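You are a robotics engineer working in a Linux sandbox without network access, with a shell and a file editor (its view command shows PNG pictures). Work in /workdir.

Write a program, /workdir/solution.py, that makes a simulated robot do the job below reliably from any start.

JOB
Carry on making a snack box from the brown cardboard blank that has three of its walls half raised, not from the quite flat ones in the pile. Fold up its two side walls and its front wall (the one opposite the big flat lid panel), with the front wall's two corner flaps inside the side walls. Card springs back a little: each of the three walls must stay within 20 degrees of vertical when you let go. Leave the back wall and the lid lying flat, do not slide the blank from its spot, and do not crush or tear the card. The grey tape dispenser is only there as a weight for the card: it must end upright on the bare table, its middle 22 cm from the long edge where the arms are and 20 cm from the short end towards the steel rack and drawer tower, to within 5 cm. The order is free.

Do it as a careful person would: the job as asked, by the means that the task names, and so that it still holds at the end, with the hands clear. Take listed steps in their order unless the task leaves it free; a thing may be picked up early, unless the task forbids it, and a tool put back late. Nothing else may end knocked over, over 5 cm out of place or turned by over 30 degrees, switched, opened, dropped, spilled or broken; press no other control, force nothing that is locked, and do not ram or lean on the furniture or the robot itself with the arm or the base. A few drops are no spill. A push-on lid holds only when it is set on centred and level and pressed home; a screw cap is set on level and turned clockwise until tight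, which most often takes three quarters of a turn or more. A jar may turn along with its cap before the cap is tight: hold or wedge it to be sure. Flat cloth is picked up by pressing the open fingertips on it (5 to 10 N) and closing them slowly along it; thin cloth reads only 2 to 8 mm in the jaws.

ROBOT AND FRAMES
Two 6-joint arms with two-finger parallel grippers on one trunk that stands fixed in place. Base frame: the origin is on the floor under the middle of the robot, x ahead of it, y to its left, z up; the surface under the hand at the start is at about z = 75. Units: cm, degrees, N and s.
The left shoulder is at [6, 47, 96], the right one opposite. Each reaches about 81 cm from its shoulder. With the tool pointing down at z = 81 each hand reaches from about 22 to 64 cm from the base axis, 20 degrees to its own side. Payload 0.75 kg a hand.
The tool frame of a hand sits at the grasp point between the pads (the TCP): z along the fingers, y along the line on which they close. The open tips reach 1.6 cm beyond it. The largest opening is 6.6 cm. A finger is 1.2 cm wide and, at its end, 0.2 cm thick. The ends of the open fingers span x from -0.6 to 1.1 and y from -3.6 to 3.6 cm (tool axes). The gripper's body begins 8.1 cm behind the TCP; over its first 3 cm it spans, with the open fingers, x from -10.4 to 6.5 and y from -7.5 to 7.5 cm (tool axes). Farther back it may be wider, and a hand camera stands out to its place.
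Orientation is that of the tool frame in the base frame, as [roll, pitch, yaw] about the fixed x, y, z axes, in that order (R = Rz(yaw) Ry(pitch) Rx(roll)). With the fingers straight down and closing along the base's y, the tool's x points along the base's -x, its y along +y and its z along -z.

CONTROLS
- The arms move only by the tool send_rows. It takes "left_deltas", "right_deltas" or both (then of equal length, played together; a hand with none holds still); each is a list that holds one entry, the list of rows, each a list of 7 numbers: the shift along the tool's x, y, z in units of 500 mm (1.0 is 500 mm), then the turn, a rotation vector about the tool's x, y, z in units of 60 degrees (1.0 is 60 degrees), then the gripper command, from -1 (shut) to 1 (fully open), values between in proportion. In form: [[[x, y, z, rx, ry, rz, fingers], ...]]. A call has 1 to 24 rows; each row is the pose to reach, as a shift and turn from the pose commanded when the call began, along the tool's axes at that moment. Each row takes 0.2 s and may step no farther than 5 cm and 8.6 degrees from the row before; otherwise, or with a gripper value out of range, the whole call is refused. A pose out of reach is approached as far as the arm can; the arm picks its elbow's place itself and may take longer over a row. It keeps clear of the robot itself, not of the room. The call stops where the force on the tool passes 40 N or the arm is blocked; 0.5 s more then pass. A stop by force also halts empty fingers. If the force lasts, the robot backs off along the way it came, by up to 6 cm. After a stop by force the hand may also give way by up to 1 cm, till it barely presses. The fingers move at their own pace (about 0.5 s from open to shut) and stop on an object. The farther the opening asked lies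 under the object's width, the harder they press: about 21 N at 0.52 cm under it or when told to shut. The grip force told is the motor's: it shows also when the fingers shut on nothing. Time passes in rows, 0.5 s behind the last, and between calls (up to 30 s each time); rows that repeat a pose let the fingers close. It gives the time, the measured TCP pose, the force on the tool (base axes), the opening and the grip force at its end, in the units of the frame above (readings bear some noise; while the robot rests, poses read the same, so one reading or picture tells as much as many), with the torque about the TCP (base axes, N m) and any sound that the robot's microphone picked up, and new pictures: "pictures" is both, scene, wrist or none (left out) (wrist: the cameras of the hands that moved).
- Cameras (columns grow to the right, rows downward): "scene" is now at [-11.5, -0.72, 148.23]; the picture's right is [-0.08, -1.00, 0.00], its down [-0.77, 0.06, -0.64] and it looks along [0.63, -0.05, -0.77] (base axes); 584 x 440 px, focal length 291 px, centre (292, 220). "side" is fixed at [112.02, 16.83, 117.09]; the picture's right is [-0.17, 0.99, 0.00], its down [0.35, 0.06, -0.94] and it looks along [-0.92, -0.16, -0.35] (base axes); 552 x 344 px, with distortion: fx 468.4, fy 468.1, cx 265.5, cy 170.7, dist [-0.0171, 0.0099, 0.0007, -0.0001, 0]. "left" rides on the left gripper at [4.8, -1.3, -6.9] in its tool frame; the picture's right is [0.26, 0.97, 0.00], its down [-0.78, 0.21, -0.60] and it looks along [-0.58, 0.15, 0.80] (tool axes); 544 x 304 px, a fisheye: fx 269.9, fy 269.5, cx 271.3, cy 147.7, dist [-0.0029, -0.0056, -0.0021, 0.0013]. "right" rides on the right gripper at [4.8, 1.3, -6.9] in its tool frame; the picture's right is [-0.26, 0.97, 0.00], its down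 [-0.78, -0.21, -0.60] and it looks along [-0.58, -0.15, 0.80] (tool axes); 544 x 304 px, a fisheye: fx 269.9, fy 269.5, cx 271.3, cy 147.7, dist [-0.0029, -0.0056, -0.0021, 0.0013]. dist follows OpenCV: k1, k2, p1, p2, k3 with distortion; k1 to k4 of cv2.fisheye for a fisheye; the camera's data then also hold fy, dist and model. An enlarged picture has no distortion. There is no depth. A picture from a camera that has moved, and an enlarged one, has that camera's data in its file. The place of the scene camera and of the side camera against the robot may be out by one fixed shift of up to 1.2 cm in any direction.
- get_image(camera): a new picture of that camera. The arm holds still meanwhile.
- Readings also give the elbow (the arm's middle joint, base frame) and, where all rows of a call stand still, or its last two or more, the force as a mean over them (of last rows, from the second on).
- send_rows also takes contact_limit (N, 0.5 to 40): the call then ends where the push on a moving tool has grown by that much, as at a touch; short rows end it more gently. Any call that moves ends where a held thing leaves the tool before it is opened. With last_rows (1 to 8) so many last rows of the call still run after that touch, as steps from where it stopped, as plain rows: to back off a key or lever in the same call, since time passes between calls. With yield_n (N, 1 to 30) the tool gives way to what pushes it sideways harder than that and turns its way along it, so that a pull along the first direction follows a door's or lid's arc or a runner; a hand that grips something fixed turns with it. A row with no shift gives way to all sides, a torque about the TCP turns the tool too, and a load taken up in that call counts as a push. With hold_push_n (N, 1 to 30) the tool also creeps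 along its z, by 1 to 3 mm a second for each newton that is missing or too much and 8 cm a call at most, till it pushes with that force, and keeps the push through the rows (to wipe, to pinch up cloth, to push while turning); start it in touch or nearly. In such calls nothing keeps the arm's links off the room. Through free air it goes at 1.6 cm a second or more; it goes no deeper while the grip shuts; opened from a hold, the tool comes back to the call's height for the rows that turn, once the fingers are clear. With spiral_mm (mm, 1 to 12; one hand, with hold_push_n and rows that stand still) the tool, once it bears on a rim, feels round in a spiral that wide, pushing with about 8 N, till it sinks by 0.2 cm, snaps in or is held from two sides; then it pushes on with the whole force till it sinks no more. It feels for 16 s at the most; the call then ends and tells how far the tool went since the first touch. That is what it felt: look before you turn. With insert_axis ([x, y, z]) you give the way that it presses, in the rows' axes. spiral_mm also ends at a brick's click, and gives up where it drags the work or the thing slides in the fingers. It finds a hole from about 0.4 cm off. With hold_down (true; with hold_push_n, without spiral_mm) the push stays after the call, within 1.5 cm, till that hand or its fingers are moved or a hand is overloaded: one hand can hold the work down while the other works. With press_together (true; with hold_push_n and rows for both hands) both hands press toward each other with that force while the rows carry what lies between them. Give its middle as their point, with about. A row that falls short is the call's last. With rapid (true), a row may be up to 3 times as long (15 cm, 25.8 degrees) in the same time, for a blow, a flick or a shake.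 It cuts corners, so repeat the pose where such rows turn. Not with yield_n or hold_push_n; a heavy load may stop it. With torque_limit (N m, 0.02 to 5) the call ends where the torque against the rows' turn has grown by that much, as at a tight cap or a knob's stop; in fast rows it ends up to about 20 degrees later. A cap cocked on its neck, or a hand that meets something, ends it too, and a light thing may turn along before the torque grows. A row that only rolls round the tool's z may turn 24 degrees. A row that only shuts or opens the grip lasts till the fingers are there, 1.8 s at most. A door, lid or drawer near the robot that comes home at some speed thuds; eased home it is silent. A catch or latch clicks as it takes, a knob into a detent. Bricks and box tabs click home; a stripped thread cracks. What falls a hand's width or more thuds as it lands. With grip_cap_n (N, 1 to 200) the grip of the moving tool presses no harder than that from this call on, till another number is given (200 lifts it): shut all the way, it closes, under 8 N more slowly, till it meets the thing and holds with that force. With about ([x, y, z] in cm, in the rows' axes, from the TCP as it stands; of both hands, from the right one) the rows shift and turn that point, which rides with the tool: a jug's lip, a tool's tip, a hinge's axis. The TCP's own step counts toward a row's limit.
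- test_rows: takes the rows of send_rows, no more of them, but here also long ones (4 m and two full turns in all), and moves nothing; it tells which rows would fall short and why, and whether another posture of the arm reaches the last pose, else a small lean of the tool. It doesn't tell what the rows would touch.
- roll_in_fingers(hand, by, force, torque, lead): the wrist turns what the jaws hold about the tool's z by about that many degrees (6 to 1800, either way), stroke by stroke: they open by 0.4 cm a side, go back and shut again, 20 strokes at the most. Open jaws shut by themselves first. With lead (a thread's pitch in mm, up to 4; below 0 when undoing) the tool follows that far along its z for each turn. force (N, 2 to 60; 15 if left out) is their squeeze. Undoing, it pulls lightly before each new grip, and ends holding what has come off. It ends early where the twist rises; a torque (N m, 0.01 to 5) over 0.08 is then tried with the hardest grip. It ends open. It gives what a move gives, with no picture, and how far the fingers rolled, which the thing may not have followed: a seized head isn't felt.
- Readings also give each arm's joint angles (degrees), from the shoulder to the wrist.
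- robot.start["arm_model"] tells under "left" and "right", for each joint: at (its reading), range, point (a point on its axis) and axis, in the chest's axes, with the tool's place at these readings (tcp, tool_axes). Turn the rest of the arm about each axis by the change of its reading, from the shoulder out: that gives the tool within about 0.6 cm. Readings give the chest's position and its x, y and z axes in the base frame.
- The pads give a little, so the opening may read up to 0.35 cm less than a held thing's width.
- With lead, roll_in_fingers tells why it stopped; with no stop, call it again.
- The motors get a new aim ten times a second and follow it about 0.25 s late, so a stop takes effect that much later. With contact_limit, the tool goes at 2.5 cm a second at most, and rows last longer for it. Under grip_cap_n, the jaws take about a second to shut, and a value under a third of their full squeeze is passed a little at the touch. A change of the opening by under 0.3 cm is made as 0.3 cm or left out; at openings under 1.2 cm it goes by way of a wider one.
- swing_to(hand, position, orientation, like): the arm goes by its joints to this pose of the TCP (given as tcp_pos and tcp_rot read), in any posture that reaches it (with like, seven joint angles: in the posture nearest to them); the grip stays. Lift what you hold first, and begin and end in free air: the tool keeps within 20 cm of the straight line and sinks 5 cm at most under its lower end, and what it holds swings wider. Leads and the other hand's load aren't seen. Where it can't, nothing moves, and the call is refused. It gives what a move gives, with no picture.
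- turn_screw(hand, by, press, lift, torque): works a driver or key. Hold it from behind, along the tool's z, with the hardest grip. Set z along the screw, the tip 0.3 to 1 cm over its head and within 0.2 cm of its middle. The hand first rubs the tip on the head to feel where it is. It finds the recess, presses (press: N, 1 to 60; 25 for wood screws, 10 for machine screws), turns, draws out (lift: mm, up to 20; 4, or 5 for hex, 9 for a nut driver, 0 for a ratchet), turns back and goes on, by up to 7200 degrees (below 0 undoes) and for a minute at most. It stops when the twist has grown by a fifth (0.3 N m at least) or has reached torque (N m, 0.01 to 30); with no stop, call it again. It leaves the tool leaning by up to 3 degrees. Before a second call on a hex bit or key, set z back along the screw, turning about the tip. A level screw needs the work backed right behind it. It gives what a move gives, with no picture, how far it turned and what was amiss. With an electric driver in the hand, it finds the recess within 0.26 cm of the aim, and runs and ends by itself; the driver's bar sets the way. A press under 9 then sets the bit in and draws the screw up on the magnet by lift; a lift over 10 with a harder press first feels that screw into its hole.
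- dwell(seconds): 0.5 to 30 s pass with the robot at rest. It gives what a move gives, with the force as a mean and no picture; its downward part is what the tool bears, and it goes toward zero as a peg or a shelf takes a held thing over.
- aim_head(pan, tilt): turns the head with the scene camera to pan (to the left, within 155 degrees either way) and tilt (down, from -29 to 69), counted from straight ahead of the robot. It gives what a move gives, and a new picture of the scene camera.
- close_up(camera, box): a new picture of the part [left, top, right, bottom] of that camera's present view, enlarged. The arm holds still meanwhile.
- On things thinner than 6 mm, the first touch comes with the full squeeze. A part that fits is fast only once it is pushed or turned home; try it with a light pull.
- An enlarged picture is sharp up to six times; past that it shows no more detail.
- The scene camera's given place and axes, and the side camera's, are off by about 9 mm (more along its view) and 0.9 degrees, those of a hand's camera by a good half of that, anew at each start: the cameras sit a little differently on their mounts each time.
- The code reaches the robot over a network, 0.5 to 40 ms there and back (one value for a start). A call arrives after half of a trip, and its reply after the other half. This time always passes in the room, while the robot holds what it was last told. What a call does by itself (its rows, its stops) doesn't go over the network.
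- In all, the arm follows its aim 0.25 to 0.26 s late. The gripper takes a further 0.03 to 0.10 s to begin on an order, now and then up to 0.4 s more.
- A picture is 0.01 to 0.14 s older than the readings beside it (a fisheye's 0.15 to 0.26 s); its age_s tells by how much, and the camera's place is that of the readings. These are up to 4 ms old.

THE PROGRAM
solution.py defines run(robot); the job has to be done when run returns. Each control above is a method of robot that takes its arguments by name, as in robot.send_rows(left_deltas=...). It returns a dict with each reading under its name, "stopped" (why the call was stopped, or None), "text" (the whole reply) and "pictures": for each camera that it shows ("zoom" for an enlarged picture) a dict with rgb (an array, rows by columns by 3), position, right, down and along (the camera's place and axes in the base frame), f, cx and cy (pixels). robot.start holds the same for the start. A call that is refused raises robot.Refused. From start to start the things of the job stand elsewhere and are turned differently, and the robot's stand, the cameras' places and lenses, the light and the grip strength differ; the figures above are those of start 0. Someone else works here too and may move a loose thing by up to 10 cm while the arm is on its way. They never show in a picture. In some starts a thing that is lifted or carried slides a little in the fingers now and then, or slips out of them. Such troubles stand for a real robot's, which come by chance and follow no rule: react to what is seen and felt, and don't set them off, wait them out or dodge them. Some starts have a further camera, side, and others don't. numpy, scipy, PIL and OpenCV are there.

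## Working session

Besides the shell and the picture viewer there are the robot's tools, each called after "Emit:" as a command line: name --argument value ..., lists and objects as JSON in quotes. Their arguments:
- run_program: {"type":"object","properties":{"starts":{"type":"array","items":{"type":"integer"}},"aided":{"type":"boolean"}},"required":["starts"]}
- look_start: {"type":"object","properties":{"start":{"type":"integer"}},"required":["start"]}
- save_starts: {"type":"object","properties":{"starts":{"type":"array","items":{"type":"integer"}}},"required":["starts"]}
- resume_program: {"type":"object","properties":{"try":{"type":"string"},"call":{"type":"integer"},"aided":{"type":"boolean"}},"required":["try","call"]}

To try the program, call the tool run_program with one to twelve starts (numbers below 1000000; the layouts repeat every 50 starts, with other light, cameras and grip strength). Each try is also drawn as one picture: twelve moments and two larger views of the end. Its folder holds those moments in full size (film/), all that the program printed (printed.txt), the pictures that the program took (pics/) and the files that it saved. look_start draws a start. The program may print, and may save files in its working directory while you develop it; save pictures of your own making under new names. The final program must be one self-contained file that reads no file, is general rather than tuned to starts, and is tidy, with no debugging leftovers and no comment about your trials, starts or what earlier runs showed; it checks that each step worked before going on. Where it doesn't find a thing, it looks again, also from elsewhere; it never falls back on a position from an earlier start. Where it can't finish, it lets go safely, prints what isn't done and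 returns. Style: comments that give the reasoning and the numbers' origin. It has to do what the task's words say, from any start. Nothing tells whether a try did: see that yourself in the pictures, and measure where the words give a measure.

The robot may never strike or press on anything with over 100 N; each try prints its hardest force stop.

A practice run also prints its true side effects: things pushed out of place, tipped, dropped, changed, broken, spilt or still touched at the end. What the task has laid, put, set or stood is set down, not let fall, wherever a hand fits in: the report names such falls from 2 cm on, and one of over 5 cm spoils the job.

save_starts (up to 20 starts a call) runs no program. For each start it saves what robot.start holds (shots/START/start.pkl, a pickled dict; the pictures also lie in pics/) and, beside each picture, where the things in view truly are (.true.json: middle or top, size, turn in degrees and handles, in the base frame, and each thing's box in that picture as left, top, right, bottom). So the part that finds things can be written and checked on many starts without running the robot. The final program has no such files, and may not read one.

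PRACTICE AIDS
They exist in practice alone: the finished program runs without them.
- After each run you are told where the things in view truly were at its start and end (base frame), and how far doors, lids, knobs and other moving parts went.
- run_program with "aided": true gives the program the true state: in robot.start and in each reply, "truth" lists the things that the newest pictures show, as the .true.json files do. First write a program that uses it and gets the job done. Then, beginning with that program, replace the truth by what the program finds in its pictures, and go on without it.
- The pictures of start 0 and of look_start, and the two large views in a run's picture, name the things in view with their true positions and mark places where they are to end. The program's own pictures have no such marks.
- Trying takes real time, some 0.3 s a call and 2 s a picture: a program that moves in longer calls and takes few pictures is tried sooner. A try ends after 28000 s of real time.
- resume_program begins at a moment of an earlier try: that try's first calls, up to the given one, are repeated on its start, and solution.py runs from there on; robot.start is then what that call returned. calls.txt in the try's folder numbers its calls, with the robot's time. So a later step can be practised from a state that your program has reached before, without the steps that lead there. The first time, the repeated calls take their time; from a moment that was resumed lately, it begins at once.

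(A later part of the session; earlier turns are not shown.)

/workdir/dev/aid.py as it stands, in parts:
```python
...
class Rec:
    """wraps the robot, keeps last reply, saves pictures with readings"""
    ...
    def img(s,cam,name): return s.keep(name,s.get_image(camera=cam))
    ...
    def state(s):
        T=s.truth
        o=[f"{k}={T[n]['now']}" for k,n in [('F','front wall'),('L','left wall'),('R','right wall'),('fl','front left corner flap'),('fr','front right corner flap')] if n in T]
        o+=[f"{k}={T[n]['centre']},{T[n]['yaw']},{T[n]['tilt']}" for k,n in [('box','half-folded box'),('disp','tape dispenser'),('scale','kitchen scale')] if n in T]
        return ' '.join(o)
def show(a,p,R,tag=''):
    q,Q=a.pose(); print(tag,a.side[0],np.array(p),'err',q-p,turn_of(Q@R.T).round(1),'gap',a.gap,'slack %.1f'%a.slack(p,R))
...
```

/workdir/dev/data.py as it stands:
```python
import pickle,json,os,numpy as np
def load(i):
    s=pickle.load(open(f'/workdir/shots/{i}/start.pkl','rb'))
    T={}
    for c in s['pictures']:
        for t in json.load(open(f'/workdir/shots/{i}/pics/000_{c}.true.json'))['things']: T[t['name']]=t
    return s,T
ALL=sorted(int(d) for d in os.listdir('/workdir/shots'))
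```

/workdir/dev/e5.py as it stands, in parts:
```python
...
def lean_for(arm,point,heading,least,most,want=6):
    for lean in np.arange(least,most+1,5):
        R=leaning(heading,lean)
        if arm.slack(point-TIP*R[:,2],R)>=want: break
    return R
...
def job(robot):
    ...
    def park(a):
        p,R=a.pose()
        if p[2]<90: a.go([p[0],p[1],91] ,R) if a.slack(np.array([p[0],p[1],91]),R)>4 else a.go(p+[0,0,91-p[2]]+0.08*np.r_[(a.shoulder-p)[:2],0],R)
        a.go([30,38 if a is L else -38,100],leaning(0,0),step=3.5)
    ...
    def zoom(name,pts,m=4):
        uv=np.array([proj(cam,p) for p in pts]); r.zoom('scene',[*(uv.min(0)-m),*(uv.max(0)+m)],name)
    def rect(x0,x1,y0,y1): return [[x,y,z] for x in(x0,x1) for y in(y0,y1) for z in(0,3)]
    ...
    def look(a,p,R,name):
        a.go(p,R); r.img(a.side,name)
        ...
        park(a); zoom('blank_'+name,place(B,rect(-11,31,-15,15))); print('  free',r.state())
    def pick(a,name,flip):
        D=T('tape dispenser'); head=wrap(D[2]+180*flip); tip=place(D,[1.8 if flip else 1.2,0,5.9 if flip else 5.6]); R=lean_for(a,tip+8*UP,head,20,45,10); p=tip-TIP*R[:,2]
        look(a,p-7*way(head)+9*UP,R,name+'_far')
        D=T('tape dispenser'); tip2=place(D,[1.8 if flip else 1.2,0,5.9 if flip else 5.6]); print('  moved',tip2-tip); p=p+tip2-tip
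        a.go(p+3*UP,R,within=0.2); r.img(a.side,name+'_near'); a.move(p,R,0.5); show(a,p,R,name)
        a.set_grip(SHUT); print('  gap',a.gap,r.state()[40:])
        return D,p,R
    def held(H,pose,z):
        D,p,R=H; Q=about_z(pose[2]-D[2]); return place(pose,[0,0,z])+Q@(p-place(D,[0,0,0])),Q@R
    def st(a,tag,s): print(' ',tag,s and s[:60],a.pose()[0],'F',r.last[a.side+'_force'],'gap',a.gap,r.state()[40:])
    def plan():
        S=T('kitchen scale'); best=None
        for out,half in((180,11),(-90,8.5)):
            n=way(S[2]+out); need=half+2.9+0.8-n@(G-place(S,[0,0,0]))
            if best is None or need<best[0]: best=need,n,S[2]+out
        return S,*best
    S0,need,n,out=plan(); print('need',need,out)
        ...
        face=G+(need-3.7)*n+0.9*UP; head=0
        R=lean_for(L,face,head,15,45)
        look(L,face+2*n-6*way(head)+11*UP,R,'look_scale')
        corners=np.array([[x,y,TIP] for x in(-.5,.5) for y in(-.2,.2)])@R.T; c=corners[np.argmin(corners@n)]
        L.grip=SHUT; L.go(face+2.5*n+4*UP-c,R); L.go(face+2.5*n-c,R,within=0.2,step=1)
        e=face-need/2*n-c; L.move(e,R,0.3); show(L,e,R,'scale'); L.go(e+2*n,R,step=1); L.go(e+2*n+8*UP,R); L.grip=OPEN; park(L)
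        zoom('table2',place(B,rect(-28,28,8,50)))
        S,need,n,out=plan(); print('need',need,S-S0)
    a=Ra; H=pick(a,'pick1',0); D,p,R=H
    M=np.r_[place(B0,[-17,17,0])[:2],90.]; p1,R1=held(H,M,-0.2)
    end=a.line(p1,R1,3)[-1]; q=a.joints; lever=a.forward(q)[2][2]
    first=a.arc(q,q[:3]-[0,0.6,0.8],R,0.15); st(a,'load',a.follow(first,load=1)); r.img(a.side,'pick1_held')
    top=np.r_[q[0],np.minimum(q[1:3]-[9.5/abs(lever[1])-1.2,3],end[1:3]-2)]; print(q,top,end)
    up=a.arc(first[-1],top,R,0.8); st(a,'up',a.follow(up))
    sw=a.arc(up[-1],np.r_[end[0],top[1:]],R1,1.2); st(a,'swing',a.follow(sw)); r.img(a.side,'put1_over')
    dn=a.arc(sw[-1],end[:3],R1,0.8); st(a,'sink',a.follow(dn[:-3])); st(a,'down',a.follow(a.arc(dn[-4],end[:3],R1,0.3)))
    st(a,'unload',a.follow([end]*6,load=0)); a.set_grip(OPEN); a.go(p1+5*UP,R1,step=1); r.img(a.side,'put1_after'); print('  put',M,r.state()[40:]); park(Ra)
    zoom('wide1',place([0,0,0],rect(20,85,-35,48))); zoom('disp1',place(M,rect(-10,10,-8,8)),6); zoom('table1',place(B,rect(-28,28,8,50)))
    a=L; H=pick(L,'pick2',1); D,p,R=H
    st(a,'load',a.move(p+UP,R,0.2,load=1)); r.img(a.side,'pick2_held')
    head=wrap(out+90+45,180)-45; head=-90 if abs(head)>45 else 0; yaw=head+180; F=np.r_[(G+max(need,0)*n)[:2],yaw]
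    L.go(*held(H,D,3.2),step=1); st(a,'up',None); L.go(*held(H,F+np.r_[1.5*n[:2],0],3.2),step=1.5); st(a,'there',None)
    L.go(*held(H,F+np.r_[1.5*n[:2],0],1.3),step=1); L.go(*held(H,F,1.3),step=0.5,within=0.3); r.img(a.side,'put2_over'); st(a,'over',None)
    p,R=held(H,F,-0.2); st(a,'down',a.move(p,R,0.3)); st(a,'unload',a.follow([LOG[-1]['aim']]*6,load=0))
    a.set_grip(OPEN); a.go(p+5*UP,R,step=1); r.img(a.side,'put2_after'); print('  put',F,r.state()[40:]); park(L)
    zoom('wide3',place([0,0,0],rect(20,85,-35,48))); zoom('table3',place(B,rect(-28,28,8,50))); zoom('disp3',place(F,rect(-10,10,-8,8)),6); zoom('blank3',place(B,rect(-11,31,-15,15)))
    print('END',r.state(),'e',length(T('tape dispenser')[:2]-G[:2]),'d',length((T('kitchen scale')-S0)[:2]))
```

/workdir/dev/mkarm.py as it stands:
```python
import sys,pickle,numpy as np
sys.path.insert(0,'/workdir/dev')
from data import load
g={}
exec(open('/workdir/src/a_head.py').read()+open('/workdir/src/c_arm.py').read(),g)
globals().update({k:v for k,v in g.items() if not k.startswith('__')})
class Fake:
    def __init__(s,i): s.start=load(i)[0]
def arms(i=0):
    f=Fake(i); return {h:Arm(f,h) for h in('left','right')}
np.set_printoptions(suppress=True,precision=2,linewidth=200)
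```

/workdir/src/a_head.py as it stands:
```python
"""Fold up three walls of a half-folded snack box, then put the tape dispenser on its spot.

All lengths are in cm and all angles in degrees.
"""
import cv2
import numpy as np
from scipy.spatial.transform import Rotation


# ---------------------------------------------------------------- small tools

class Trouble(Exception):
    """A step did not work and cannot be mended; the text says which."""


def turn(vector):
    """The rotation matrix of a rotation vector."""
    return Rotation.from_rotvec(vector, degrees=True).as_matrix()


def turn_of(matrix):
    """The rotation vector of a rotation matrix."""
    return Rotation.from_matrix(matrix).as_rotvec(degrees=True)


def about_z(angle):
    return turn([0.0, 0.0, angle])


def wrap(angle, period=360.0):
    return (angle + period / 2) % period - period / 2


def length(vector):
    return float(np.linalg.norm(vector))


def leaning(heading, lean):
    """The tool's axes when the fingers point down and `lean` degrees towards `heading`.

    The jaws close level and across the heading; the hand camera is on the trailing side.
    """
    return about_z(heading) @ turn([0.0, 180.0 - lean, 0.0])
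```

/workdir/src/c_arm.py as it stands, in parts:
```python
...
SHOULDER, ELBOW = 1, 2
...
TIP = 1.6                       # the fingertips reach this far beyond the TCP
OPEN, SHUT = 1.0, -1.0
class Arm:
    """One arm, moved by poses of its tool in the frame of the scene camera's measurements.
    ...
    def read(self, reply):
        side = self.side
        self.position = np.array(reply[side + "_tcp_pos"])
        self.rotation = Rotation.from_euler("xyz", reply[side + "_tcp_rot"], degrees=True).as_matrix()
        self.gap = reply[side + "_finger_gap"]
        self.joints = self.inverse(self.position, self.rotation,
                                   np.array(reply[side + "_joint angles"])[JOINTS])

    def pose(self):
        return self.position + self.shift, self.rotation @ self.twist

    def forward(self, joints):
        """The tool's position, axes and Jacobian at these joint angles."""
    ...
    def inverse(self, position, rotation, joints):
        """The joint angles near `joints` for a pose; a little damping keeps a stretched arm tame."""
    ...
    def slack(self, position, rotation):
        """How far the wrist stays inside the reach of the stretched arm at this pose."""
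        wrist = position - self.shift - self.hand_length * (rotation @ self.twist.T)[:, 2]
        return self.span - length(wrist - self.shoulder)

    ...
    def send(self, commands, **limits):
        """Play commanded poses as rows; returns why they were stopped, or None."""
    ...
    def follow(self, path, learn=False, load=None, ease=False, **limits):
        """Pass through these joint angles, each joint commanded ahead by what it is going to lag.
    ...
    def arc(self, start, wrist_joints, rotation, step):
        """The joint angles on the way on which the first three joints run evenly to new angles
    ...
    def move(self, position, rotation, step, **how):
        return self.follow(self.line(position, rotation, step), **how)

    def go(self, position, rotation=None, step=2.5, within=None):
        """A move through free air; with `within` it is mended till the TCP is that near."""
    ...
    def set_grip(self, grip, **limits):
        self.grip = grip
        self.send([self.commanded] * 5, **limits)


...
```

```bash
cd /workdir
python3 - <<'E'
import sys; sys.path.insert(0,'/workdir/dev')
from mkarm import *
A=arms(9); a=A['right']
for d in('013_start9','013_start59'):
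  L=pickle.load(open(f'runs/{d}/log.pkl','rb'))
  for k,l in enumerate(L):
    if l['load']==1 and l['n']==3: print('dq',(l['got']-l['aim']).round(1),'lever',l['lever'],'way',l['way'],'err',l['err'],'  prev dq',(L[k-1]['got']-L[k-1]['aim']).round(1), 'c-m',(l['cmd']-l['got']).round(1),(L[k-1]['cmd']-L[k-1]['got']).round(1))
E
cat > dev/e8.py <<'E'
LOG=[]
TABLE=75.0
UP=np.array([0,0,1.0])
def place(pose,pts): return np.asarray(pts,float)@about_z(pose[2]).T+[pose[0],pose[1],TABLE]
def way(a): return about_z(a)[:,0]
def run(robot):
    try: job(robot)
    finally: pickle.dump(LOG,open('log.pkl','wb'))
def job(robot):
    r=Rec(robot); a=Arm(r,'right'); L=Arm(r,'left'); L.go([30,38,100],leaning(0,0),step=3.5)
    def T(n):
        t=r.truth[n]; return np.array([t['centre'][0],t['centre'][1],wrap(t['yaw']+{'half-folded box':180,'kitchen scale':90}.get(n,0))])
    def st(tag,s):
        t=r.truth; print(' ',tag,'STOP '+s[11:18] if s else '',a.pose()[0],'sl %.1f'%a.slack(*a.pose()),'F %.0f'%length(r.last[a.side+'_force']),'fw',t['front wall']['now'],'box',t['half-folded box']['centre'][:2],'d',t['tape dispenser']['centre'],t['tape dispenser']['tilt'])
        if s: raise Trouble(s)
    def tau():
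        F=np.array(r.last[a.side+'_force']); J=a.forward(a.joints)[2]
        Jw=np.degrees(J[:3])/100+np.cross(J[3:].T,-a.hand_length*a.rotation[:,2]/100).T
        return (Jw.T@F)[1:3]
    B=T('half-folded box'); o=way(180); hinge=place(B,[-6,0,0]); phi=np.radians(88); R=leaning(25,25)
    corners=np.array([[x,y,TIP] for x in(-.5,.5) for y in(-.2,.2)])@R.T; c=corners[np.argmin(corners@o)]
    end=hinge+5.1*(np.cos(phi)*o+np.sin(phi)*UP)-c; start=hinge+6.5*o+3.6*UP-c
    a.grip=SHUT; a.go(start+10*UP,R); a.go(start,R,within=0.3); a.go(end+0.2*(start-end),R,step=0.7); a.move(end,R,0.3); a.go(end+3*o,R,step=1); a.go(end+4*o+12*UP,R); a.grip=OPEN
    D=T('tape dispenser')
    for lean in (40,45,50,55,60):
        R=leaning(D[2],lean); p=place(D,[0.8,0,5.4])-TIP*R[:,2]
        if a.slack(p,R)>7.5: break
    print('lean',lean)
    a.go(p-6*way(0)+10*UP,R); a.go(p+5*UP,R,step=1.5); a.go(p+2.5*UP,R,step=0.7); st('at',a.move(p,R,0.5)); a.set_grip(SHUT); st('shut',None)
    q=a.joints; wrist=lambda j:(lambda f:f[0]-a.hand_length*f[1][:,2])(a.forward(np.r_[j,q[3:]]))
    top=q[:3].copy()
    while wrist(top)[2]<wrist(q[:3])[2]+8.7: top[2]-=0.2
    while wrist(top)[1]>wrist(q[:3])[1]: top[0]-=0.1
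    a.way[1:3]=0,-1; up=a.arc(q,top,R,0.5); st('load',a.follow(up[:5],load=1)); st('up',a.follow(up[4::2],ease=True))
    R1=about_z(90-D[2])@R; end=q[:3].copy()
    while wrist(end)[0]>B[0]-17: end[0]+=0.1
    sw=a.arc(LOG[-1]['aim'],np.r_[end[0],top[1:]],R1,1.2); st('swing',a.follow(sw))
    dn=a.arc(sw[-1],end+[0,0,0.4],R1,0.5); st('sink',a.follow(dn[:-4:2])); st('down',a.follow([LOG[-1]['aim']]+dn[-4:])); st('unload',a.follow([dn[-1]]*5,load=0))
    a.set_grip(OPEN); st('open',None); st('off',a.follow(a.arc(a.joints,a.joints[:3]-[0,4,4],R1,1))); a.go([30,-38,100],leaning(0,0),step=3.5); st('park',None)
    a=L; D=T('tape dispenser'); R=leaning(D[2]-180,25); p=place(D,[1.6,0,5.7])-TIP*R[:,2]
    a.go(p+8*UP,R); a.go(p+2.5*UP,R,step=1); st('at',a.move(p,R,0.5)); a.set_grip(SHUT); st('shut',None); st('load',a.move(p+UP,R,0.2,load=1)); a.go(p+6*UP,R,step=1); st('up',None)
    for x in (42,48,53,58):
        a.move([x,p[1]+2,p[2]+6-(x-40)*0.1],R,1.5); print('radius',length((a.position-a.shoulder)[:2]),'slack',a.slack(*a.pose()))
        q=a.joints; a.way[1:3]=0,-1; a.follow([q]*2); c=a.inverse(*a.commanded,a.joints)
        for k in range(6):
            c=c+np.array([0,-0.7,-0.1,0,0.4,0]); cm=a.forward(c)[:2]
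            s=a.send([cm]*2); print('   c-m',(c-a.joints)[1:3],'dq',(a.joints-q)[1:3],'tau',tau(),'STOP' if s else '')
            if s or (a.joints-q)[1]<-1: break
E
sed -i 's/JOINT_SAG = .*/JOINT_SAG = np.array([0.0, 1.3, 0.7, 0.5, 1.2, 0.0])/' src/c_arm.py
cat src/a_head.py src/c_arm.py dev/aid.py dev/e8.py > solution.py
```

```text
dq [ 0.3 -0.1 -0.8 -0.1 -0.2  0.8] lever [ 0.   -1.16 -0.66 -0.18 -0.03 -0.  ] way [ 1.  0. -1. -1. -1.  1.] err [0.04 0.6  0.61]   prev dq [ 0.1  0.1 -0.3  0.  -0.  -0.2] c-m [-0.3 -2.3 -1.7 -1.3  0.3  0.3] [-0.1  0.5 -1.4 -1.2  0.3  1.2]
dq [ 0.  -0.1 -0.9  0.2 -0.1  0. ] lever [ 0.   -1.17 -0.67 -0.19  0.01 -0.  ] way [ 1.  0. -1. -1. -1.  1.] err [0.21 0.35 0.63]   prev dq [ 0.1  0.2 -1.1  0.1  0.6 -0.3] c-m [ 0.2 -1.7 -0.7 -0.   0.2 -0.1] [ 0.1  0.9  0.2  0.3 -0.4  0.2]
dq [-0.2 -0.1 -1.3  0.2 -0.1 -0.4] lever [ 0.   -1.18 -0.67 -0.17 -0.05 -0.  ] way [-1.  0. -1. -1. -1.  1.] err [0.48 0.31 0.99]   prev dq [-0.1  0.1 -0.7 -0.4  0.1 -0.1] c-m [-0.1 -1.6 -0.3  0.1  0.1  0.1] [-0.1  1.1 -0.1  0.9  0.1 -0.3]
dq [ 0.1 -0.1 -0.9  0.6  0.1 -0.4] lever [ 0.   -1.18 -0.67 -0.19  0.06 -0.  ] way [ 1.  0. -1. -1. -1.  1.] err [0.16 0.31 0.62]   prev dq [ 0.   0.  -0.6  0.5 -0.  -0.8] c-m [ 0.4 -1.8 -0.1 -0.4 -0.   0.4] [0.4 1.  0.5 0.  0.  0.7]
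dq [-0.3 -0.1 -0.   0.  -0.6  0.5] lever [ 0.   -1.16 -0.66 -0.18 -0.03 -0.  ] way [-1.  0. -1. -1. -1.  1.] err [ 0.27 -0.08  0.11]   prev dq [-0.  -0.4  0.5 -0.2 -0.2  0.2] c-m [-0.3 -2.1 -2.4 -1.2  0.3  0.1] [-0.5  1.1 -2.1 -0.7  0.   0.3]
dq [ 0.5 -0.1 -1.8  0.8  0.2 -0.5] lever [ 0.   -1.17 -0.67 -0.19  0.01 -0.  ] way [ 1.  0. -1. -1. -1.  1.] err [0.02 1.   1.13]   prev dq [ 0.1  0.3 -1.   0.2  0.2 -0.2] c-m [-0.2 -1.8 -0.1 -1.  -0.1  0.9] [ 0.2  0.8 -0.1  0.  -0.   0.4]
dq [ 0.3 -0.1 -1.5 -0.2 -0.   0.4] lever [ 0.   -1.18 -0.67 -0.17 -0.05 -0.  ] way [ 1.  0. -1. -1. -1.  1.] err [0.26 0.72 1.12]   prev dq [ 0.1  0.4 -1.2  0.1  0.4 -0.4] c-m [ 0.  -1.6 -0.  -0.3 -0.   0.3] [ 0.1  0.9  0.5 -0.3 -0.3  0.9]
dq [ 0.3 -0.1 -0.8 -0.2 -0.   0.6] lever [ 0.   -1.18 -0.67 -0.19  0.06 -0.  ] way [ 1.  0. -1. -1. -1.  1.] err [0.03 0.56 0.68]   prev dq [ 0.1  0.1 -0.5  0.2  0.2 -0.1] c-m [ 0.  -1.8 -0.3  0.2  0.3 -0.3] [0.1 1.  0.3 0.  0.1 0.3]
```

Emit:
run_program --starts '[9]' --aided true

```text
start 9: the program ran to its end; ended at 99 s after 57 calls; force stops 0; side effects: tape dispenser is still touched; picture: runs/015_start9/film.png
truly, at the start (base frame, cm): left wall middle [53.0, 4.9, 77.7], turned to 54.9 degrees (shut 90.0, open 0.0); right wall middle [53.0, -14.9, 77.7], turned to 54.9 degrees (shut 90.0, open 0.0); front wall middle [45.0, -5.0, 77.9], turned to 55.0 degrees (shut 90.0, open 0.0); tape dispenser middle [59.0, -5.0, 78.7], turned 0.0 degrees; packing table's front top [43.0, 7.0, 75.0], turned -90.0 degrees; front right corner flap middle [47.4, -12.8, 79.6], turned to 90.0 degrees (shut 90.0, open 0.0); front left corner flap middle [47.4, 2.8, 79.6], turned to 90.0 degrees (shut 90.0, open 0.0); front right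 locking tongue middle [49.5, -15.5, 78.6], turned to -0.0 degrees (shut 25.0, open 0.0); front left locking tongue middle [49.5, 5.5, 78.6], turned to -0.0 degrees (shut 25.0, open 0.0); back right locking tongue middle [56.5, -15.5, 78.6], turned to -0.0 degrees (shut 25.0, open 0.0); back left locking tongue middle [56.5, 5.5, 78.6], turned to -0.0 degrees (shut 25.0, open 0.0); half-folded box middle [53.0, -5.0, 75.0], turned -180.0 degrees; kitchen scale tare button middle [55.7, 19.5, 76.9], slid to -0.0 (shut 0.0, open 0.2); back right corner flap middle [62.3, -15.5, 75.1], turned to 0.1 degrees (shut 90.0, open 0.0); back left corner flap middle [62.3, 5.5, 75.1], turned to 0.1 degrees (shut 90.0, open 0.0); back wall middle [62.5, -5.0, 75.0], turned to 0.0 degrees (shut 90.0, open 0.0)
truly, at the end (base frame, cm): left wall middle [53.0, 5.1, 77.7], turned to 54.9 degrees (shut 90.0, open 0.0); right wall middle [53.1, -14.7, 77.7], turned to 54.3 degrees (shut 90.0, open 0.0); front wall middle [46.4, -4.8, 78.4], turned to 79.6 degrees (shut 90.0, open 0.0); tape dispenser middle [58.0, 19.1, 82.9], turned 93.0 degrees; packing table's front top [43.0, 7.0, 75.0], turned -90.0 degrees; kitchen scale tare button middle [55.7, 19.5, 76.9], slid to -0.0 (shut 0.0, open 0.2); kitchen scale middle [64.3, 25.0, 75.9], turned -90.0 degrees; back left locking tongue middle [56.5, 5.8, 78.6], turned to -0.0 degrees (shut 25.0, open 0.0); front left locking tongue middle [49.5, 5.7, 78.6], turned to -0.0 degrees (shut 25.0, open 0.0); back left corner flap middle [62.3, 5.8, 75.1], turned to 0.2 degrees (shut 90.0, open 0.0); front left corner flap middle [49.3, 3.0, 79.0], turned to 90.0 degrees (shut 90.0, open 0.0); left lid skirt middle [71.7, 5.8, 75.1],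 turned to 0.2 degrees (shut 90.0, open 0.0); lid left locking tongue middle [76.4, 6.0, 75.1], turned to -0.0 degrees (shut 11.0, open 0.0); back wall middle [62.6, -4.7, 75.0], turned to -0.0 degrees (shut 90.0, open 0.0); half-folded box middle [53.1, -4.8, 75.0], turned -180.0 degrees; left lid corner flap middle [80.5, 5.7, 75.1], turned to 0.0 degrees (shut 90.0, open 0.0)
truly, parts that move: left wall turns from 90 (shut) to 0 (open) degrees: 54.9 at the start, 54.9 to 54.9 on the way, 54.9 at the end; right wall turns from 90 (shut) to 0 (open) degrees: 54.9 at the start, 54.3 to 54.9 on the way, 54.3 at the end; front wall turns from 90 (shut) to 0 (open) degrees: 55 at the start, 55 to 88.5 on the way, 79.6 at the end; front right corner flap turns from 90 (shut) to 0 (open) degrees: 90 at the start, 90 to 90 on the way, 90 at the end; front left corner flap turns from 90 (shut) to 0 (open) degrees: 90 at the start, 90 to 90 on the way, 90 at the end; front right locking tongue turns from 25 (shut) to 0 (open) degrees: -0 at the start, -0 to -0 on the way, -0 at the end; front left locking tongue turns from 25 (shut) to 0 (open) degrees: -0 at the start, -0 to -0 on the way, -0 at the end; back right locking tongue turns from 25 (shut) to 0 (open) degrees: -0 at the start, -0 to -0 on the way, -0 at the end
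1
  load  [59.05 -5.2  82.  ] sl 5.3 F 16 fw 79.6 box [53.1, -4.8] d [59.7, -4.7, 79.5] 1
  up  [63.4  -5.44 89.97] sl 2.5 F 27 fw 79.6 box [53.1, -4.8] d [64.0, -5.1, 87.4] 2
  swing  [37.28 19.02 90.7 ] sl 2.3 F 16 fw 79.6 box [53.1, -4.8] d [37.1, 19.6, 87.4] 3
  sink  [35.89 16.52 82.07] sl 5.2 F 24 fw 79.6 box [53.1, -4.8] d [35.5, 17.2, 78.9] 2
  down  [35.8  16.2  81.86] sl 5.7 F 30 fw 79.6 box [53.1, -4.8] d [35.3, 16.9, 78.7] 2
  unload  [35.8  16.15 81.84] sl 5.8 F 29 fw 79.6 box [53.1, -4.8] d [35.3, 16.9, 78.7] 2
  open  [35.43 15.88 81.18] sl 6.0 F 11 fw 79.6 box [53.1, -4.8] d [35.4, 16.9, 78.6] 0
  off  [35.52 16.54 85.81] sl 5.3 F 8 fw 79.6 box [53.1, -4.8] d [35.4, 16.9, 78.6] 0
  park  [ 30.22 -38.59 100.69] sl 24.9 F 7 fw 79.6 box [53.1, -4.8] d [35.4, 16.9, 78.6] 0
  at  [35.22 19.26 82.09] sl 25.6 F 8 fw 79.6 box [53.1, -4.8] d [35.4, 16.9, 78.6] 0
  shut  [35.11 19.21 82.03] sl 25.7 F 7 fw 79.6 box [53.1, -4.8] d [35.5, 16.9, 78.6] 0
  load  [35.57 19.19 83.56] sl 25.3 F 17 fw 79.6 box [53.1, -4.8] d [36.0, 16.9, 80.2] 0
  up  [35.41 19.08 88.55] sl 24.2 F 18 fw 79.6 box [53.1, -4.8] d [35.7, 16.7, 85.2] 0
radius 44.26245587402489 slack 19.66673691035004
   c-m [-1.85 -0.68] dq [ 0.05 -0.39] tau [3.85 3.46] 
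   c-m [-2.56 -0.7 ] dq [ 0.06 -0.47] tau [6.23 2.56] 
   c-m [-2.7  -0.82] dq [-0.5  -0.44] tau [7.   3.34] 
   c-m [-2.92 -0.49] dq [-0.98 -0.88] tau [6.89 3.78] 
   c-m [-2.81 -0.56] dq [-1.79 -0.91] tau [6.9  3.56] 
radius 49.1978637747616 slack 14.618823573097409
   c-m [-1.9 -0.8] dq [-0.01 -0.28] tau [3.62 4.3 ] 
   c-m [-2.62 -0.66] dq [ 0.01 -0.52] tau [5.91 3.54] 
   c-m [-3.33 -0.44] dq [ 0.02 -0.84] tau [7.76 4.37] 
   c-m [-3.29 -0.51] dq [-0.72 -0.87] tau [7.41 3.41] 
   c-m [-3.28 -0.52] dq [-1.43 -0.96] tau [7.48 2.34] 
radius 53.738761615802055 slack 9.966082260554344
   c-m [-2.04 -0.21] dq [ 0.03 -0.88] tau [3.36 2.61] 
   c-m [-2.72 -0.35] dq [ 0.01 -0.85] tau [5.22 3.52] 
   c-m [-3.43 -0.33] dq [ 0.01 -0.97] tau [7.23 4.71] 
   c-m [-3.93 -0.22] dq [-0.18 -1.17] tau [8.47 4.77] 
   c-m [-3.72 -0.24] dq [-1.09 -1.25] tau [7.96 2.56] 
radius 58.06659366623808 slack 5.488507638790928
   c-m [-2.12 -0.02] dq [ 0.   -1.09] tau [2.89 4.4 ] 
   c-m [-2.86  0.01] dq [ 0.05 -1.21] tau [5.16 3.7 ] 
   c-m [-3.51 -0.17] dq [-0.01 -1.13] tau [6.44 3.09] 
   c-m [-4.17 -0.11] dq [-0.04 -1.29] tau [9.17 1.66] 
   c-m [-4.85 -0.21] dq [-0.07 -1.3 ] tau [10.59  1.94] 
   c-m [-5.52 -0.28] dq [-0.09 -1.33] tau [11.95  3.1 ]
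```

```bash
cd /workdir; head -16 runs/015_start9/printed.txt | cut -c1-150
```

```text
lean 60
  at  [58.36 -4.96 81.29] sl 5.8 F 16 fw 80.4 box [53.0, -5.0] d [59.0, -5.0, 78.7] 0
  shut  [58.5  -5.07 81.2 ] sl 5.7 F 14 fw 79.6 box [53.1, -4.8] d [59.1, -4.6, 78.8] 1
  load  [59.05 -5.2  82.  ] sl 5.3 F 16 fw 79.6 box [53.1, -4.8] d [59.7, -4.7, 79.5] 1
  up  [63.4  -5.44 89.97] sl 2.5 F 27 fw 79.6 box [53.1, -4.8] d [64.0, -5.1, 87.4] 2
  swing  [37.28 19.02 90.7 ] sl 2.3 F 16 fw 79.6 box [53.1, -4.8] d [37.1, 19.6, 87.4] 3
  sink  [35.89 16.52 82.07] sl 5.2 F 24 fw 79.6 box [53.1, -4.8] d [35.5, 17.2, 78.9] 2
  down  [35.8  16.2  81.86] sl 5.7 F 30 fw 79.6 box [53.1, -4.8] d [35.3, 16.9, 78.7] 2
  unload  [35.8  16.15 81.84] sl 5.8 F 29 fw 79.6 box [53.1, -4.8] d [35.3, 16.9, 78.7] 2
  open  [35.43 15.88 81.18] sl 6.0 F 11 fw 79.6 box [53.1, -4.8] d [35.4, 16.9, 78.6] 0
  off  [35.52 16.54 85.81] sl 5.3 F 8 fw 79.6 box [53.1, -4.8] d [35.4, 16.9, 78.6] 0
  park  [ 30.22 -38.59 100.69] sl 24.9 F 7 fw 79.6 box [53.1, -4.8] d [35.4, 16.9, 78.6] 0
  at  [35.22 19.26 82.09] sl 25.6 F 8 fw 79.6 box [53.1, -4.8] d [35.4, 16.9, 78.6] 0
  shut  [35.11 19.21 82.03] sl 25.7 F 7 fw 79.6 box [53.1, -4.8] d [35.5, 16.9, 78.6] 0
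  load  [35.57 19.19 83.56] sl 25.3 F 17 fw 79.6 box [53.1, -4.8] d [36.0, 16.9, 80.2] 0
  up  [35.41 19.08 88.55] sl 24.2 F 18 fw 79.6 box [53.1, -4.8] d [35.7, 16.7, 85.2] 0
```

```bash
cd /workdir
python3 - <<'E'
s=open('dev/e5.py').read()
a=s.index("    def pick("); b=s.index("    def held(")
s=s[:a]+'''    def pick(a,name,flip):
        D=T('tape dispenser'); head=wrap(D[2]+180*flip); at=[1.6,0,5.8] if flip else [0.9,0,5.6]; tip=place(D,at); R=lean_for(a,tip,head,20,60,12 if flip else 8); p=tip-TIP*R[:,2]
        q=p-7*way(head)+11*UP; look(a,q,lean_for(a,q,head,10,40,4),name+'_top')
        look(a,p-6*way(head)+7*UP,R,name+'_far')
        D=T('tape dispenser'); tip2=place(D,at); print('  moved',tip2-tip); p=p+tip2-tip
        a.go(p+5*UP,R,step=1.5); a.go(p+2.5*UP,R,step=0.7); r.img(a.side,name+'_near'); st(a,'at',a.move(p,R,0.5)); show(a,p,R,name); r.img(a.side,name+'_at')
        a.set_grip(SHUT); st(a,'shut',None)
        return D,p,R
    def wrist(a,j): f=a.forward(np.r_[j,a.joints[3:]]); return f[0]-a.hand_length*f[1][:,2]
    def hoist(a,h,R,keep):
        q=a.joints; top=q[:3].copy()
        while wrist(a,top)[2]<wrist(a,q[:3])[2]+h: top[2]-=0.2
        while keep and wrist(a,top)[1]>wrist(a,q[:3])[1]: top[0]-=0.1
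        a.way[1:3]=0,-1; up=a.arc(q,top,R,0.5); st(a,'load',a.follow(up[:5],load=1)); st(a,'up',a.follow(up[4:-1:2]+up[-1:],ease=True))
        return q,top
'''+s[b:]
s=s.replace("""def st(a,tag,s): print(' ',tag,s and s[:60],a.pose()[0],'F',r.last[a.side+'_force'],'gap',a.gap,r.state()[40:])""","""def st(a,tag,s):
        print(' ',tag,s and s[:90],a.pose()[0],'F %.0f'%length(r.last[a.side+'_force']),'gap',a.gap,r.state()[40:])
        if s: r.img(a.side,'stop'); raise Trouble(s)""")
a=s.index("    a=Ra; H=pick("); b=s.index("    zoom('wide1'")
s=s[:a]+'''    a=Ra; H=pick(a,'pick1',0); D,p,R=H
    q,top=hoist(a,9,R,True); R1=about_z(90-D[2])@R; end=q[:3].copy(); aim=LOG[-1]['aim']
    while wrist(a,end)[0]>B[0]-17: end[0]+=0.1
    sw=a.arc(aim,np.r_[end[0],top[1:]],R1,1.2); st(a,'swing',a.follow(sw))
    dn=a.arc(sw[-1],end,R1,0.5); st(a,'sink',a.follow(dn[:-6:2]+dn[-6:])); st(a,'unload',a.follow([dn[-1]]*5,load=0))
    a.set_grip(OPEN); a.follow(a.arc(a.joints,a.joints[:3]-[0,4,4],R1,1)); st(a,'off',None); park(Ra); M=T('tape dispenser')
'''+s[b:]
s=s.replace("st(a,'load',a.move(p+UP,R,0.2,load=1)); r.img(a.side,'pick2_held')","hoist(a,3.5,R,False); r.img(a.side,'pick2_held')")
s=s.replace("L.go(*held(H,D,3.2),step=1); st(a,'up',None); L.go(*held(H,F+np.r_[1.5*n[:2],0],3.2),step=1.5); st(a,'there',None)","st(a,'there',L.move(*held(H,F+np.r_[2*n[:2],0],3.5),1.5))")
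s=s.replace("L.go(*held(H,F+np.r_[1.5*n[:2],0],1.3),step=1); L.go(*held(H,F,1.3),step=0.5,within=0.3);","L.go(*held(H,F+np.r_[1.5*n[:2],0],1.9),step=1); L.go(*held(H,F,1.5),step=0.5);")
s=s.replace("p,R=held(H,F,-0.2); st","p,R=held(H,F,0.2); st")
s=s.replace("a.go(start,R,within=0.3)\n","a.go(start,R,within=0.3); zoom('tip_'+name,start+np.array(rect(-8,8,-8,8)))\n")
open('dev/e5.py','w').write(s)
E
cat src/a_head.py src/c_arm.py dev/aid.py dev/e5.py > solution.py; python3 -c "import ast;ast.parse(open('solution.py').read())"
```

```text
(no output)
```

Emit:
run_program --starts '[24,25]' --aided true

```text
start 24: the program ran to its end; ended at 171 s after 107 calls; force stops 0; side effects: none; picture: runs/016_start24/film.png
truly, at the start (base frame, cm): left wall middle [53.0, 4.9, 77.7], turned to 54.9 degrees (shut 90.0, open 0.0); right wall middle [53.0, -14.9, 77.7], turned to 54.8 degrees (shut 90.0, open 0.0); front wall middle [45.0, -5.0, 77.9], turned to 54.8 degrees (shut 90.0, open 0.0); tape dispenser middle [59.0, -5.0, 78.7], turned 0.0 degrees; packing table's front top [43.0, 7.0, 75.0], turned -90.0 degrees; front right corner flap middle [47.4, -12.8, 79.6], turned to 90.0 degrees (shut 90.0, open 0.0); front right locking tongue middle [49.5, -15.5, 78.6], turned to -0.0 degrees (shut 25.0, open 0.0); back right locking tongue middle [56.5, -15.5, 78.6], turned to -0.0 degrees (shut 25.0, open 0.0); front left corner flap middle [47.4, 2.8, 79.6], turned to 90.0 degrees (shut 90.0, open 0.0); half-folded box middle [53.0, -5.0, 75.0], turned 180.0 degrees; kitchen scale tare button middle [47.3, 19.5, 76.9], slid to -0.0 (shut 0.0, open 0.2); front left locking tongue middle [49.5, 5.5, 78.6], turned to -0.0 degrees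 (shut 25.0, open 0.0); back right corner flap middle [62.3, -15.5, 75.1], turned to 0.1 degrees (shut 90.0, open 0.0); back left locking tongue middle [56.5, 5.5, 78.6], turned to -0.0 degrees (shut 25.0, open 0.0); back wall middle [62.5, -5.0, 75.0], turned to 0.0 degrees (shut 90.0, open 0.0); kitchen scale middle [55.9, 25.0, 75.9], turned -90.0 degrees
truly, at the end (base frame, cm): left wall middle [53.0, 3.6, 78.2], turned to 76.4 degrees (shut 90.0, open 0.0); right wall middle [53.0, -14.1, 78.2], turned to 72.9 degrees (shut 90.0, open 0.0); front wall middle [46.4, -5.2, 78.5], turned to 80.7 degrees (shut 90.0, open 0.0); tape dispenser middle [48.8, 15.2, 78.6], turned -179.0 degrees; packing table's front top [43.0, 7.0, 75.0], turned -90.0 degrees; kitchen scale tare button middle [47.3, 22.8, 76.9], slid to -0.0 (shut 0.0, open 0.2); front right locking tongue middle [49.5, -14.4, 79.3], turned to -0.0 degrees (shut 25.0, open 0.0); kitchen scale middle [56.6, 27.0, 75.9], turned -98.0 degrees; front right corner flap middle [49.3, -13.0, 79.0], turned to 90.0 degrees (shut 90.0, open 0.0); back right locking tongue middle [56.5, -14.4, 79.3], turned to -0.0 degrees (shut 25.0, open 0.0); front left locking tongue middle [49.5, 3.9, 79.3], turned to -0.0 degrees (shut 25.0, open 0.0)
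truly, parts that move: left wall turns from 90 (shut) to 0 (open) degrees: 54.9 at the start, 54.8 to 86.8 on the way, 76.4 at the end; right wall turns from 90 (shut) to 0 (open) degrees: 54.8 at the start, 54.8 to 83.8 on the way, 72.9 at the end; front wall turns from 90 (shut) to 0 (open) degrees: 54.8 at the start, 54.8 to 89.6 on the way, 80.7 at the end; front right corner flap turns from 90 (shut) to 0 (open) degrees: 90 at the start, 90 to 90 on the way, 90 at the end; front right locking tongue turns from 25 (shut) to 0 (open) degrees: -0 at the start, -0 to -0 on the way, -0 at the end; back right locking tongue turns from 25 (shut) to 0 (open) degrees: -0 at the start, -0 to -0 on the way, -0 at the end; front left corner flap turns from 90 (shut) to 0 (open) degrees: 90 at the start, 90 to 90 on the way, 90 at the end; kitchen scale tare button slides from 0 (shut) to 2 (open) mm: -0 at the start, -0 to -0 on the way, -0 at the end
slack 5.6
  shut None [58.52 -4.44 81.92] F 19 gap 1.89 =[53.0, -5.1, 75.0],-180.0,0 disp=[59.0, -5.7, 78.8],-2.0,2 scale=[56.6, 27.0, 75.9],-98.0,0
  load None [59.32 -4.61 82.97] F 10 gap 1.89 =[53.0, -5.1, 75.0],-180.0,0 disp=[59.8, -5.8, 79.8],-2.0,2 scale=[56.6, 27.0, 75.9],-98.0,0
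  up None [63.46 -5.03 90.88] F 11 gap 1.89 =[53.0, -5.1, 75.0],-180.0,0 disp=[63.9, -6.0, 87.7],-2.0,2 scale=[56.6, 27.0, 75.9],-98.0,0
  swing None [37.34 19.1  90.67] F 15 gap 1.89 =[53.0, -5.1, 75.0],-180.0,0 disp=[38.2, 18.8, 89.0],90.0,4 scale=[56.6, 27.0, 75.9],-98.0,0
  sink None [35.46 16.42 81.67] F 23 gap 1.89 =[53.0, -5.1, 75.0],-180.0,0 disp=[36.7, 16.2, 79.9],89.0,4 scale=[56.6, 27.0, 75.9],-98.0,0
  unload None [35.43 16.3  81.46] F 4 gap 1.89 =[53.0, -5.1, 75.0],-180.0,0 disp=[36.6, 16.1, 79.7],89.0,4 scale=[56.6, 27.0, 75.9],-98.0,0
  off None [35.76 17.21 86.9 ] F 8 gap 6.57 =[53.0, -5.1, 75.0],-180.0,0 disp=[36.5, 16.3, 78.6],87.0,0 scale=[56.6, 27.0, 75.9],-98.0,0
  moved [0. 0. 0.]
  at None [36.58 18.51 82.35] F 7 gap 6.6 =[53.0, -5.1, 75.0],-180.0,0 disp=[36.5, 16.3, 78.6],87.0,0 scale=[56.6, 27.0, 75.9],-98.0,0
pick2 l [36.61 18.44 82.3 ] err [-0.03  0.07  0.05] [0.  0.2 0.2] gap 6.6 slack 22.4
  shut None [36.58 18.49 82.28] F 11 gap 1.89 =[53.0, -5.1, 75.0],-180.0,0 disp=[36.5, 16.3, 78.6],87.0,0 scale=[56.6, 27.0, 75.9],-98.0,0
  load None [37.37 18.18 83.18] F 14 gap 1.89 =[53.0, -5.1, 75.0],-180.0,0 disp=[37.4, 16.0, 79.4],88.0,1 scale=[56.6, 27.0, 75.9],-98.0,0
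  up None [39.1  16.91 85.91] F 10 gap 1.89 =[53.0, -5.1, 75.0],-180.0,0 disp=[39.1, 14.7, 82.2],88.0,1 scale=[56.6, 27.0, 75.9],-98.0,0
  there None [46.71 13.35 85.99] F 23 gap 1.89 =[53.0, -5.1, 75.0],-180.0,0 disp=[48.7, 13.2, 82.2],-180.0,2 scale=[56.6, 27.0, 75.9],-98.0,0
  over None [47.12 15.6  83.97] F 26 gap 1.89 =[53.0, -5.1, 75.0],-180.0,0 disp=[49.1, 15.4, 80.1],180.0,3 scale=[56.6, 27.0, 75.9],-98.0,0
  down None [46.81 15.49 82.57] F 5 gap 1.89 =[53.0, -5.1, 75.0],-180.0,0 disp=[48.8, 15.4, 78.8],-180.0,1 scale=[56.6, 27.0, 75.9],-98.0,0
  unload None [46.75 15.4  82.39] F 9 gap 1.86 =[53.0, -5.1, 75.0],-180.0,0 disp=[48.8, 15.3, 78.6],-179.0,0 scale=[56.6, 27.0, 75.9],-98.0,0
  put [ 49.26  15.71 180.  ] =[53.0, -5.1, 75.0],-180.0,0 disp=[48.8, 15.2, 78.6],-179.0,0 scale=[56.6, 27.0, 75.9],-98.0,0
END F=80.7 L=76.4 R=72.9 fl=90.0 fr=90.0 box=[53.0, -5.1, 75.0],-180.0,0 disp=[48.8, 15.2, 78.6],-179.0,0 scale=[56.6, 27.0, 75.9],-98.0,0 e 5.92283715798434 d 2.11896201004171

start 25: the program crashed; ended at 147 s after 93 calls; force stops 0; side effects: tape dispenser is still touched; picture: runs/016_start25/film.png
truly, at the start (base frame, cm): left wall middle [48.0, -0.1, 77.7], turned to 54.7 degrees (shut 90.0, open 0.0); right wall middle [48.0, -19.9, 77.7], turned to 55.1 degrees (shut 90.0, open 0.0); front wall middle [40.0, -10.0, 77.9], turned to 55.2 degrees (shut 90.0, open 0.0); tape dispenser middle [54.0, -10.0, 78.7], turned 0.0 degrees; packing table's front top [38.0, 2.0, 75.0], turned -90.0 degrees; kitchen scale tare button middle [39.7, 14.5, 76.9], slid to -0.0 (shut 0.0, open 0.2); front left corner flap middle [42.4, -2.2, 79.6], turned to 90.0 degrees (shut 90.0, open 0.0); front right corner flap middle [42.4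, -17.8, 79.6], turned to 90.0 degrees (shut 90.0, open 0.0); front right locking tongue middle [44.5, -20.5, 78.7], turned to -0.0 degrees (shut 25.0, open 0.0); front left locking tongue middle [44.5, 0.5, 78.6], turned to -0.0 degrees (shut 25.0, open 0.0); back right locking tongue middle [51.5, -20.5, 78.7], turned to -0.0 degrees (shut 25.0, open 0.0); back left locking tongue middle [51.5, 0.5, 78.6], turned to -0.0 degrees (shut 25.0, open 0.0); kitchen scale middle [48.3, 20.0, 75.9], turned -90.0 degrees; back right corner flap middle [57.3, -20.5, 75.1], turned to 0.8 degrees (shut 90.0, open 0.0); half-folded box middle [48.0, -10.0, 75.0], turned 180.0 degrees; back left corner flap middle [57.3, 0.5, 75.0], turned to 0.0 degrees (shut 90.0, open 0.0)
truly, at the end (base frame, cm): left wall middle [48.0, -0.8, 78.2], turned to 70.9 degrees (shut 90.0, open 0.0); right wall middle [48.0, -18.4, 78.3], turned to 80.1 degrees (shut 90.0, open 0.0); front wall middle [41.3, -9.9, 78.4], turned to 77.9 degrees (shut 90.0, open 0.0); tape dispenser middle [31.1, 10.4, 78.9], turned 90.0 degrees; packing table's front top [38.0, 2.0, 75.0], turned -90.0 degrees; kitchen scale tare button middle [39.8, 19.6, 76.9], slid to -0.0 (shut 0.0, open 0.2); front left locking tongue middle [44.5, -0.4, 79.2], turned to -0.0 degrees (shut 25.0, open 0.0); front left corner flap middle [44.2, -2.0, 79.1], turned to 90.0 degrees (shut 90.0, open 0.0); kitchen scale middle [49.0, 24.1, 75.9], turned -97.0 degrees; back left locking tongue middle [51.5, -0.5, 79.2], turned to -0.0 degrees (shut 25.0, open 0.0); half-folded box middle [48.0, -9.9, 75.1], turned 180.0 degrees; back left corner flap middle [57.4, 0.6, 75.1], turned to 0.1 degrees (shut 90.0, open 0.0); front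 right locking tongue middle [44.5, -18.6, 79.4], turned to -0.0 degrees (shut 25.0, open 0.0); front right corner flap middle [44.1, -17.7, 79.1], turned to 90.0 degrees (shut 90.0, open 0.0); back wall middle [57.5, -9.9, 75.1], turned to 0.0 degrees (shut 90.0, open 0.0); back right locking tongue middle [51.5, -18.6, 79.4], turned to -0.0 degrees (shut 25.0, open 0.0)
truly, parts that move: left wall turns from 90 (shut) to 0 (open) degrees: 54.7 at the start, 54.6 to 80.7 on the way, 70.9 at the end; right wall turns from 90 (shut) to 0 (open) degrees: 55.1 at the start, 55.1 to 89.8 on the way, 80.1 at the end; front wall turns from 90 (shut) to 0 (open) degrees: 55.2 at the start, 55.2 to 86.5 on the way, 77.9 at the end; kitchen scale tare button slides from 0 (shut) to 2 (open) mm: -0 at the start, -0 to -0 on the way, -0 at the end; front left corner flap turns from 90 (shut) to 0 (open) degrees: 90 at the start, 90 to 90 on the way, 90 at the end; front right corner flap turns from 90 (shut) to 0 (open) degrees: 90 at the start, 90 to 90 on the way, 90 at the end; front right locking tongue turns from 25 (shut) to 0 (open) degrees: -0 at the start, -0 to -0 on the way, -0 at the end; front left locking tongue turns from 25 (shut) to 0 (open) degrees: -0 at the start, -0 to -0 on the way, -0 at the end
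 7 gap 1.89 =[48.0, -9.9, 75.0],180.0,0 disp=[54.0, -9.8, 78.7],0.0,0 scale=[49.0, 24.1, 75.9],-97.0,0
  load None [ 54.57 -10.    82.71] F 15 gap 1.89 =[48.0, -9.9, 75.1],180.0,0 disp=[54.7, -9.6, 79.7],0.0,1 scale=[49.0, 24.1, 75.9],-97.0,0
  up None [ 58.49 -10.33  90.83] F 9 gap 1.89 =[48.0, -9.9, 75.1],180.0,0 disp=[58.6, -10.0, 87.8],-1.0,1 scale=[49.0, 24.1, 75.9],-97.0,0
  swing None [32.31 12.8  90.73] F 18 gap 1.87 =[48.0, -9.9, 75.1],180.0,0 disp=[32.2, 13.1, 87.8],89.0,0 scale=[49.0, 24.1, 75.9],-97.0,0
  sink None [30.65  9.85 81.61] F 19 gap 1.87 =[48.0, -9.9, 75.1],180.0,0 disp=[30.4, 10.2, 78.7],90.0,0 scale=[49.0, 24.1, 75.9],-97.0,0
  unload None [30.65  9.82 81.52] F 13 gap 1.87 =[48.0, -9.9, 75.1],180.0,0 disp=[30.4, 10.2, 78.6],90.0,0 scale=[49.0, 24.1, 75.9],-97.0,0
  off None [30.86 10.24 86.73] F 8 gap 6.61 =[48.0, -9.9, 75.1],180.0,0 disp=[30.4, 10.2, 78.6],90.0,0 scale=[49.0, 24.1, 75.9],-97.0,0
  moved [0. 0. 0.]
  at None [30.29 12.4  82.32] F 6 gap 6.57 =[48.0, -9.9, 75.1],180.0,0 disp=[30.4, 10.2, 78.6],90.0,0 scale=[49.0, 24.1, 75.9],-97.0,0
pick2 l [30.4  12.35 82.3 ] err [-0.11  0.05  0.02] [-0.   0.3  0.2] gap 6.57 slack 23.2
  shut None [30.57 12.57 82.28] F 10 gap 3.89 =[48.0, -9.9, 75.1],180.0,0 disp=[29.9, 10.3, 78.6],93.0,0 scale=[49.0, 24.1, 75.9],-97.0,0
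  load stopped in row 4 (left hand): the held thing left the tool; the commanded pose is now the  [31.17 12.07 83.15] F 4 gap 1.89 =[48.0, -9.9, 75.1],180.0,0 disp=[31.1, 10.4, 78.9],90.0,4 scale=[49.0, 24.1, 75.9],-97.0,0
Traceback (most recent call last):
  File "solution.py", line 268, in run
    try: job(robot)
         ~~~^^^^^^^
  File "solution.py", line 346, in job
    hoist(a,3.5,R,False); r.img(a.side,'pick2_held')
    ~~~~~^^^^^^^^^^^^^^^
  File "solution.py", line 315, in hoist
    a.way[1:3]=0,-1; up=a.arc(q,top,R,0.5); st(a,'load',a.follow(up[:5],load=1)); st(a,'up',a.follow(up[4:-1:2]+up[-1:],ease=True))
                                            ~~^^^^^^^^^^^^^^^^^^^^^^^^^^^^^^^^^^
  File "solution.py", line 321, in st
    if s: r.img(a.side,'stop'); raise Trouble(s)
                                ^^^^^^^^^^^^^^^^
<run_path>.Trouble: stopped in row 4 (left hand): the held thing left the tool; the commanded pose is now the measured one
```

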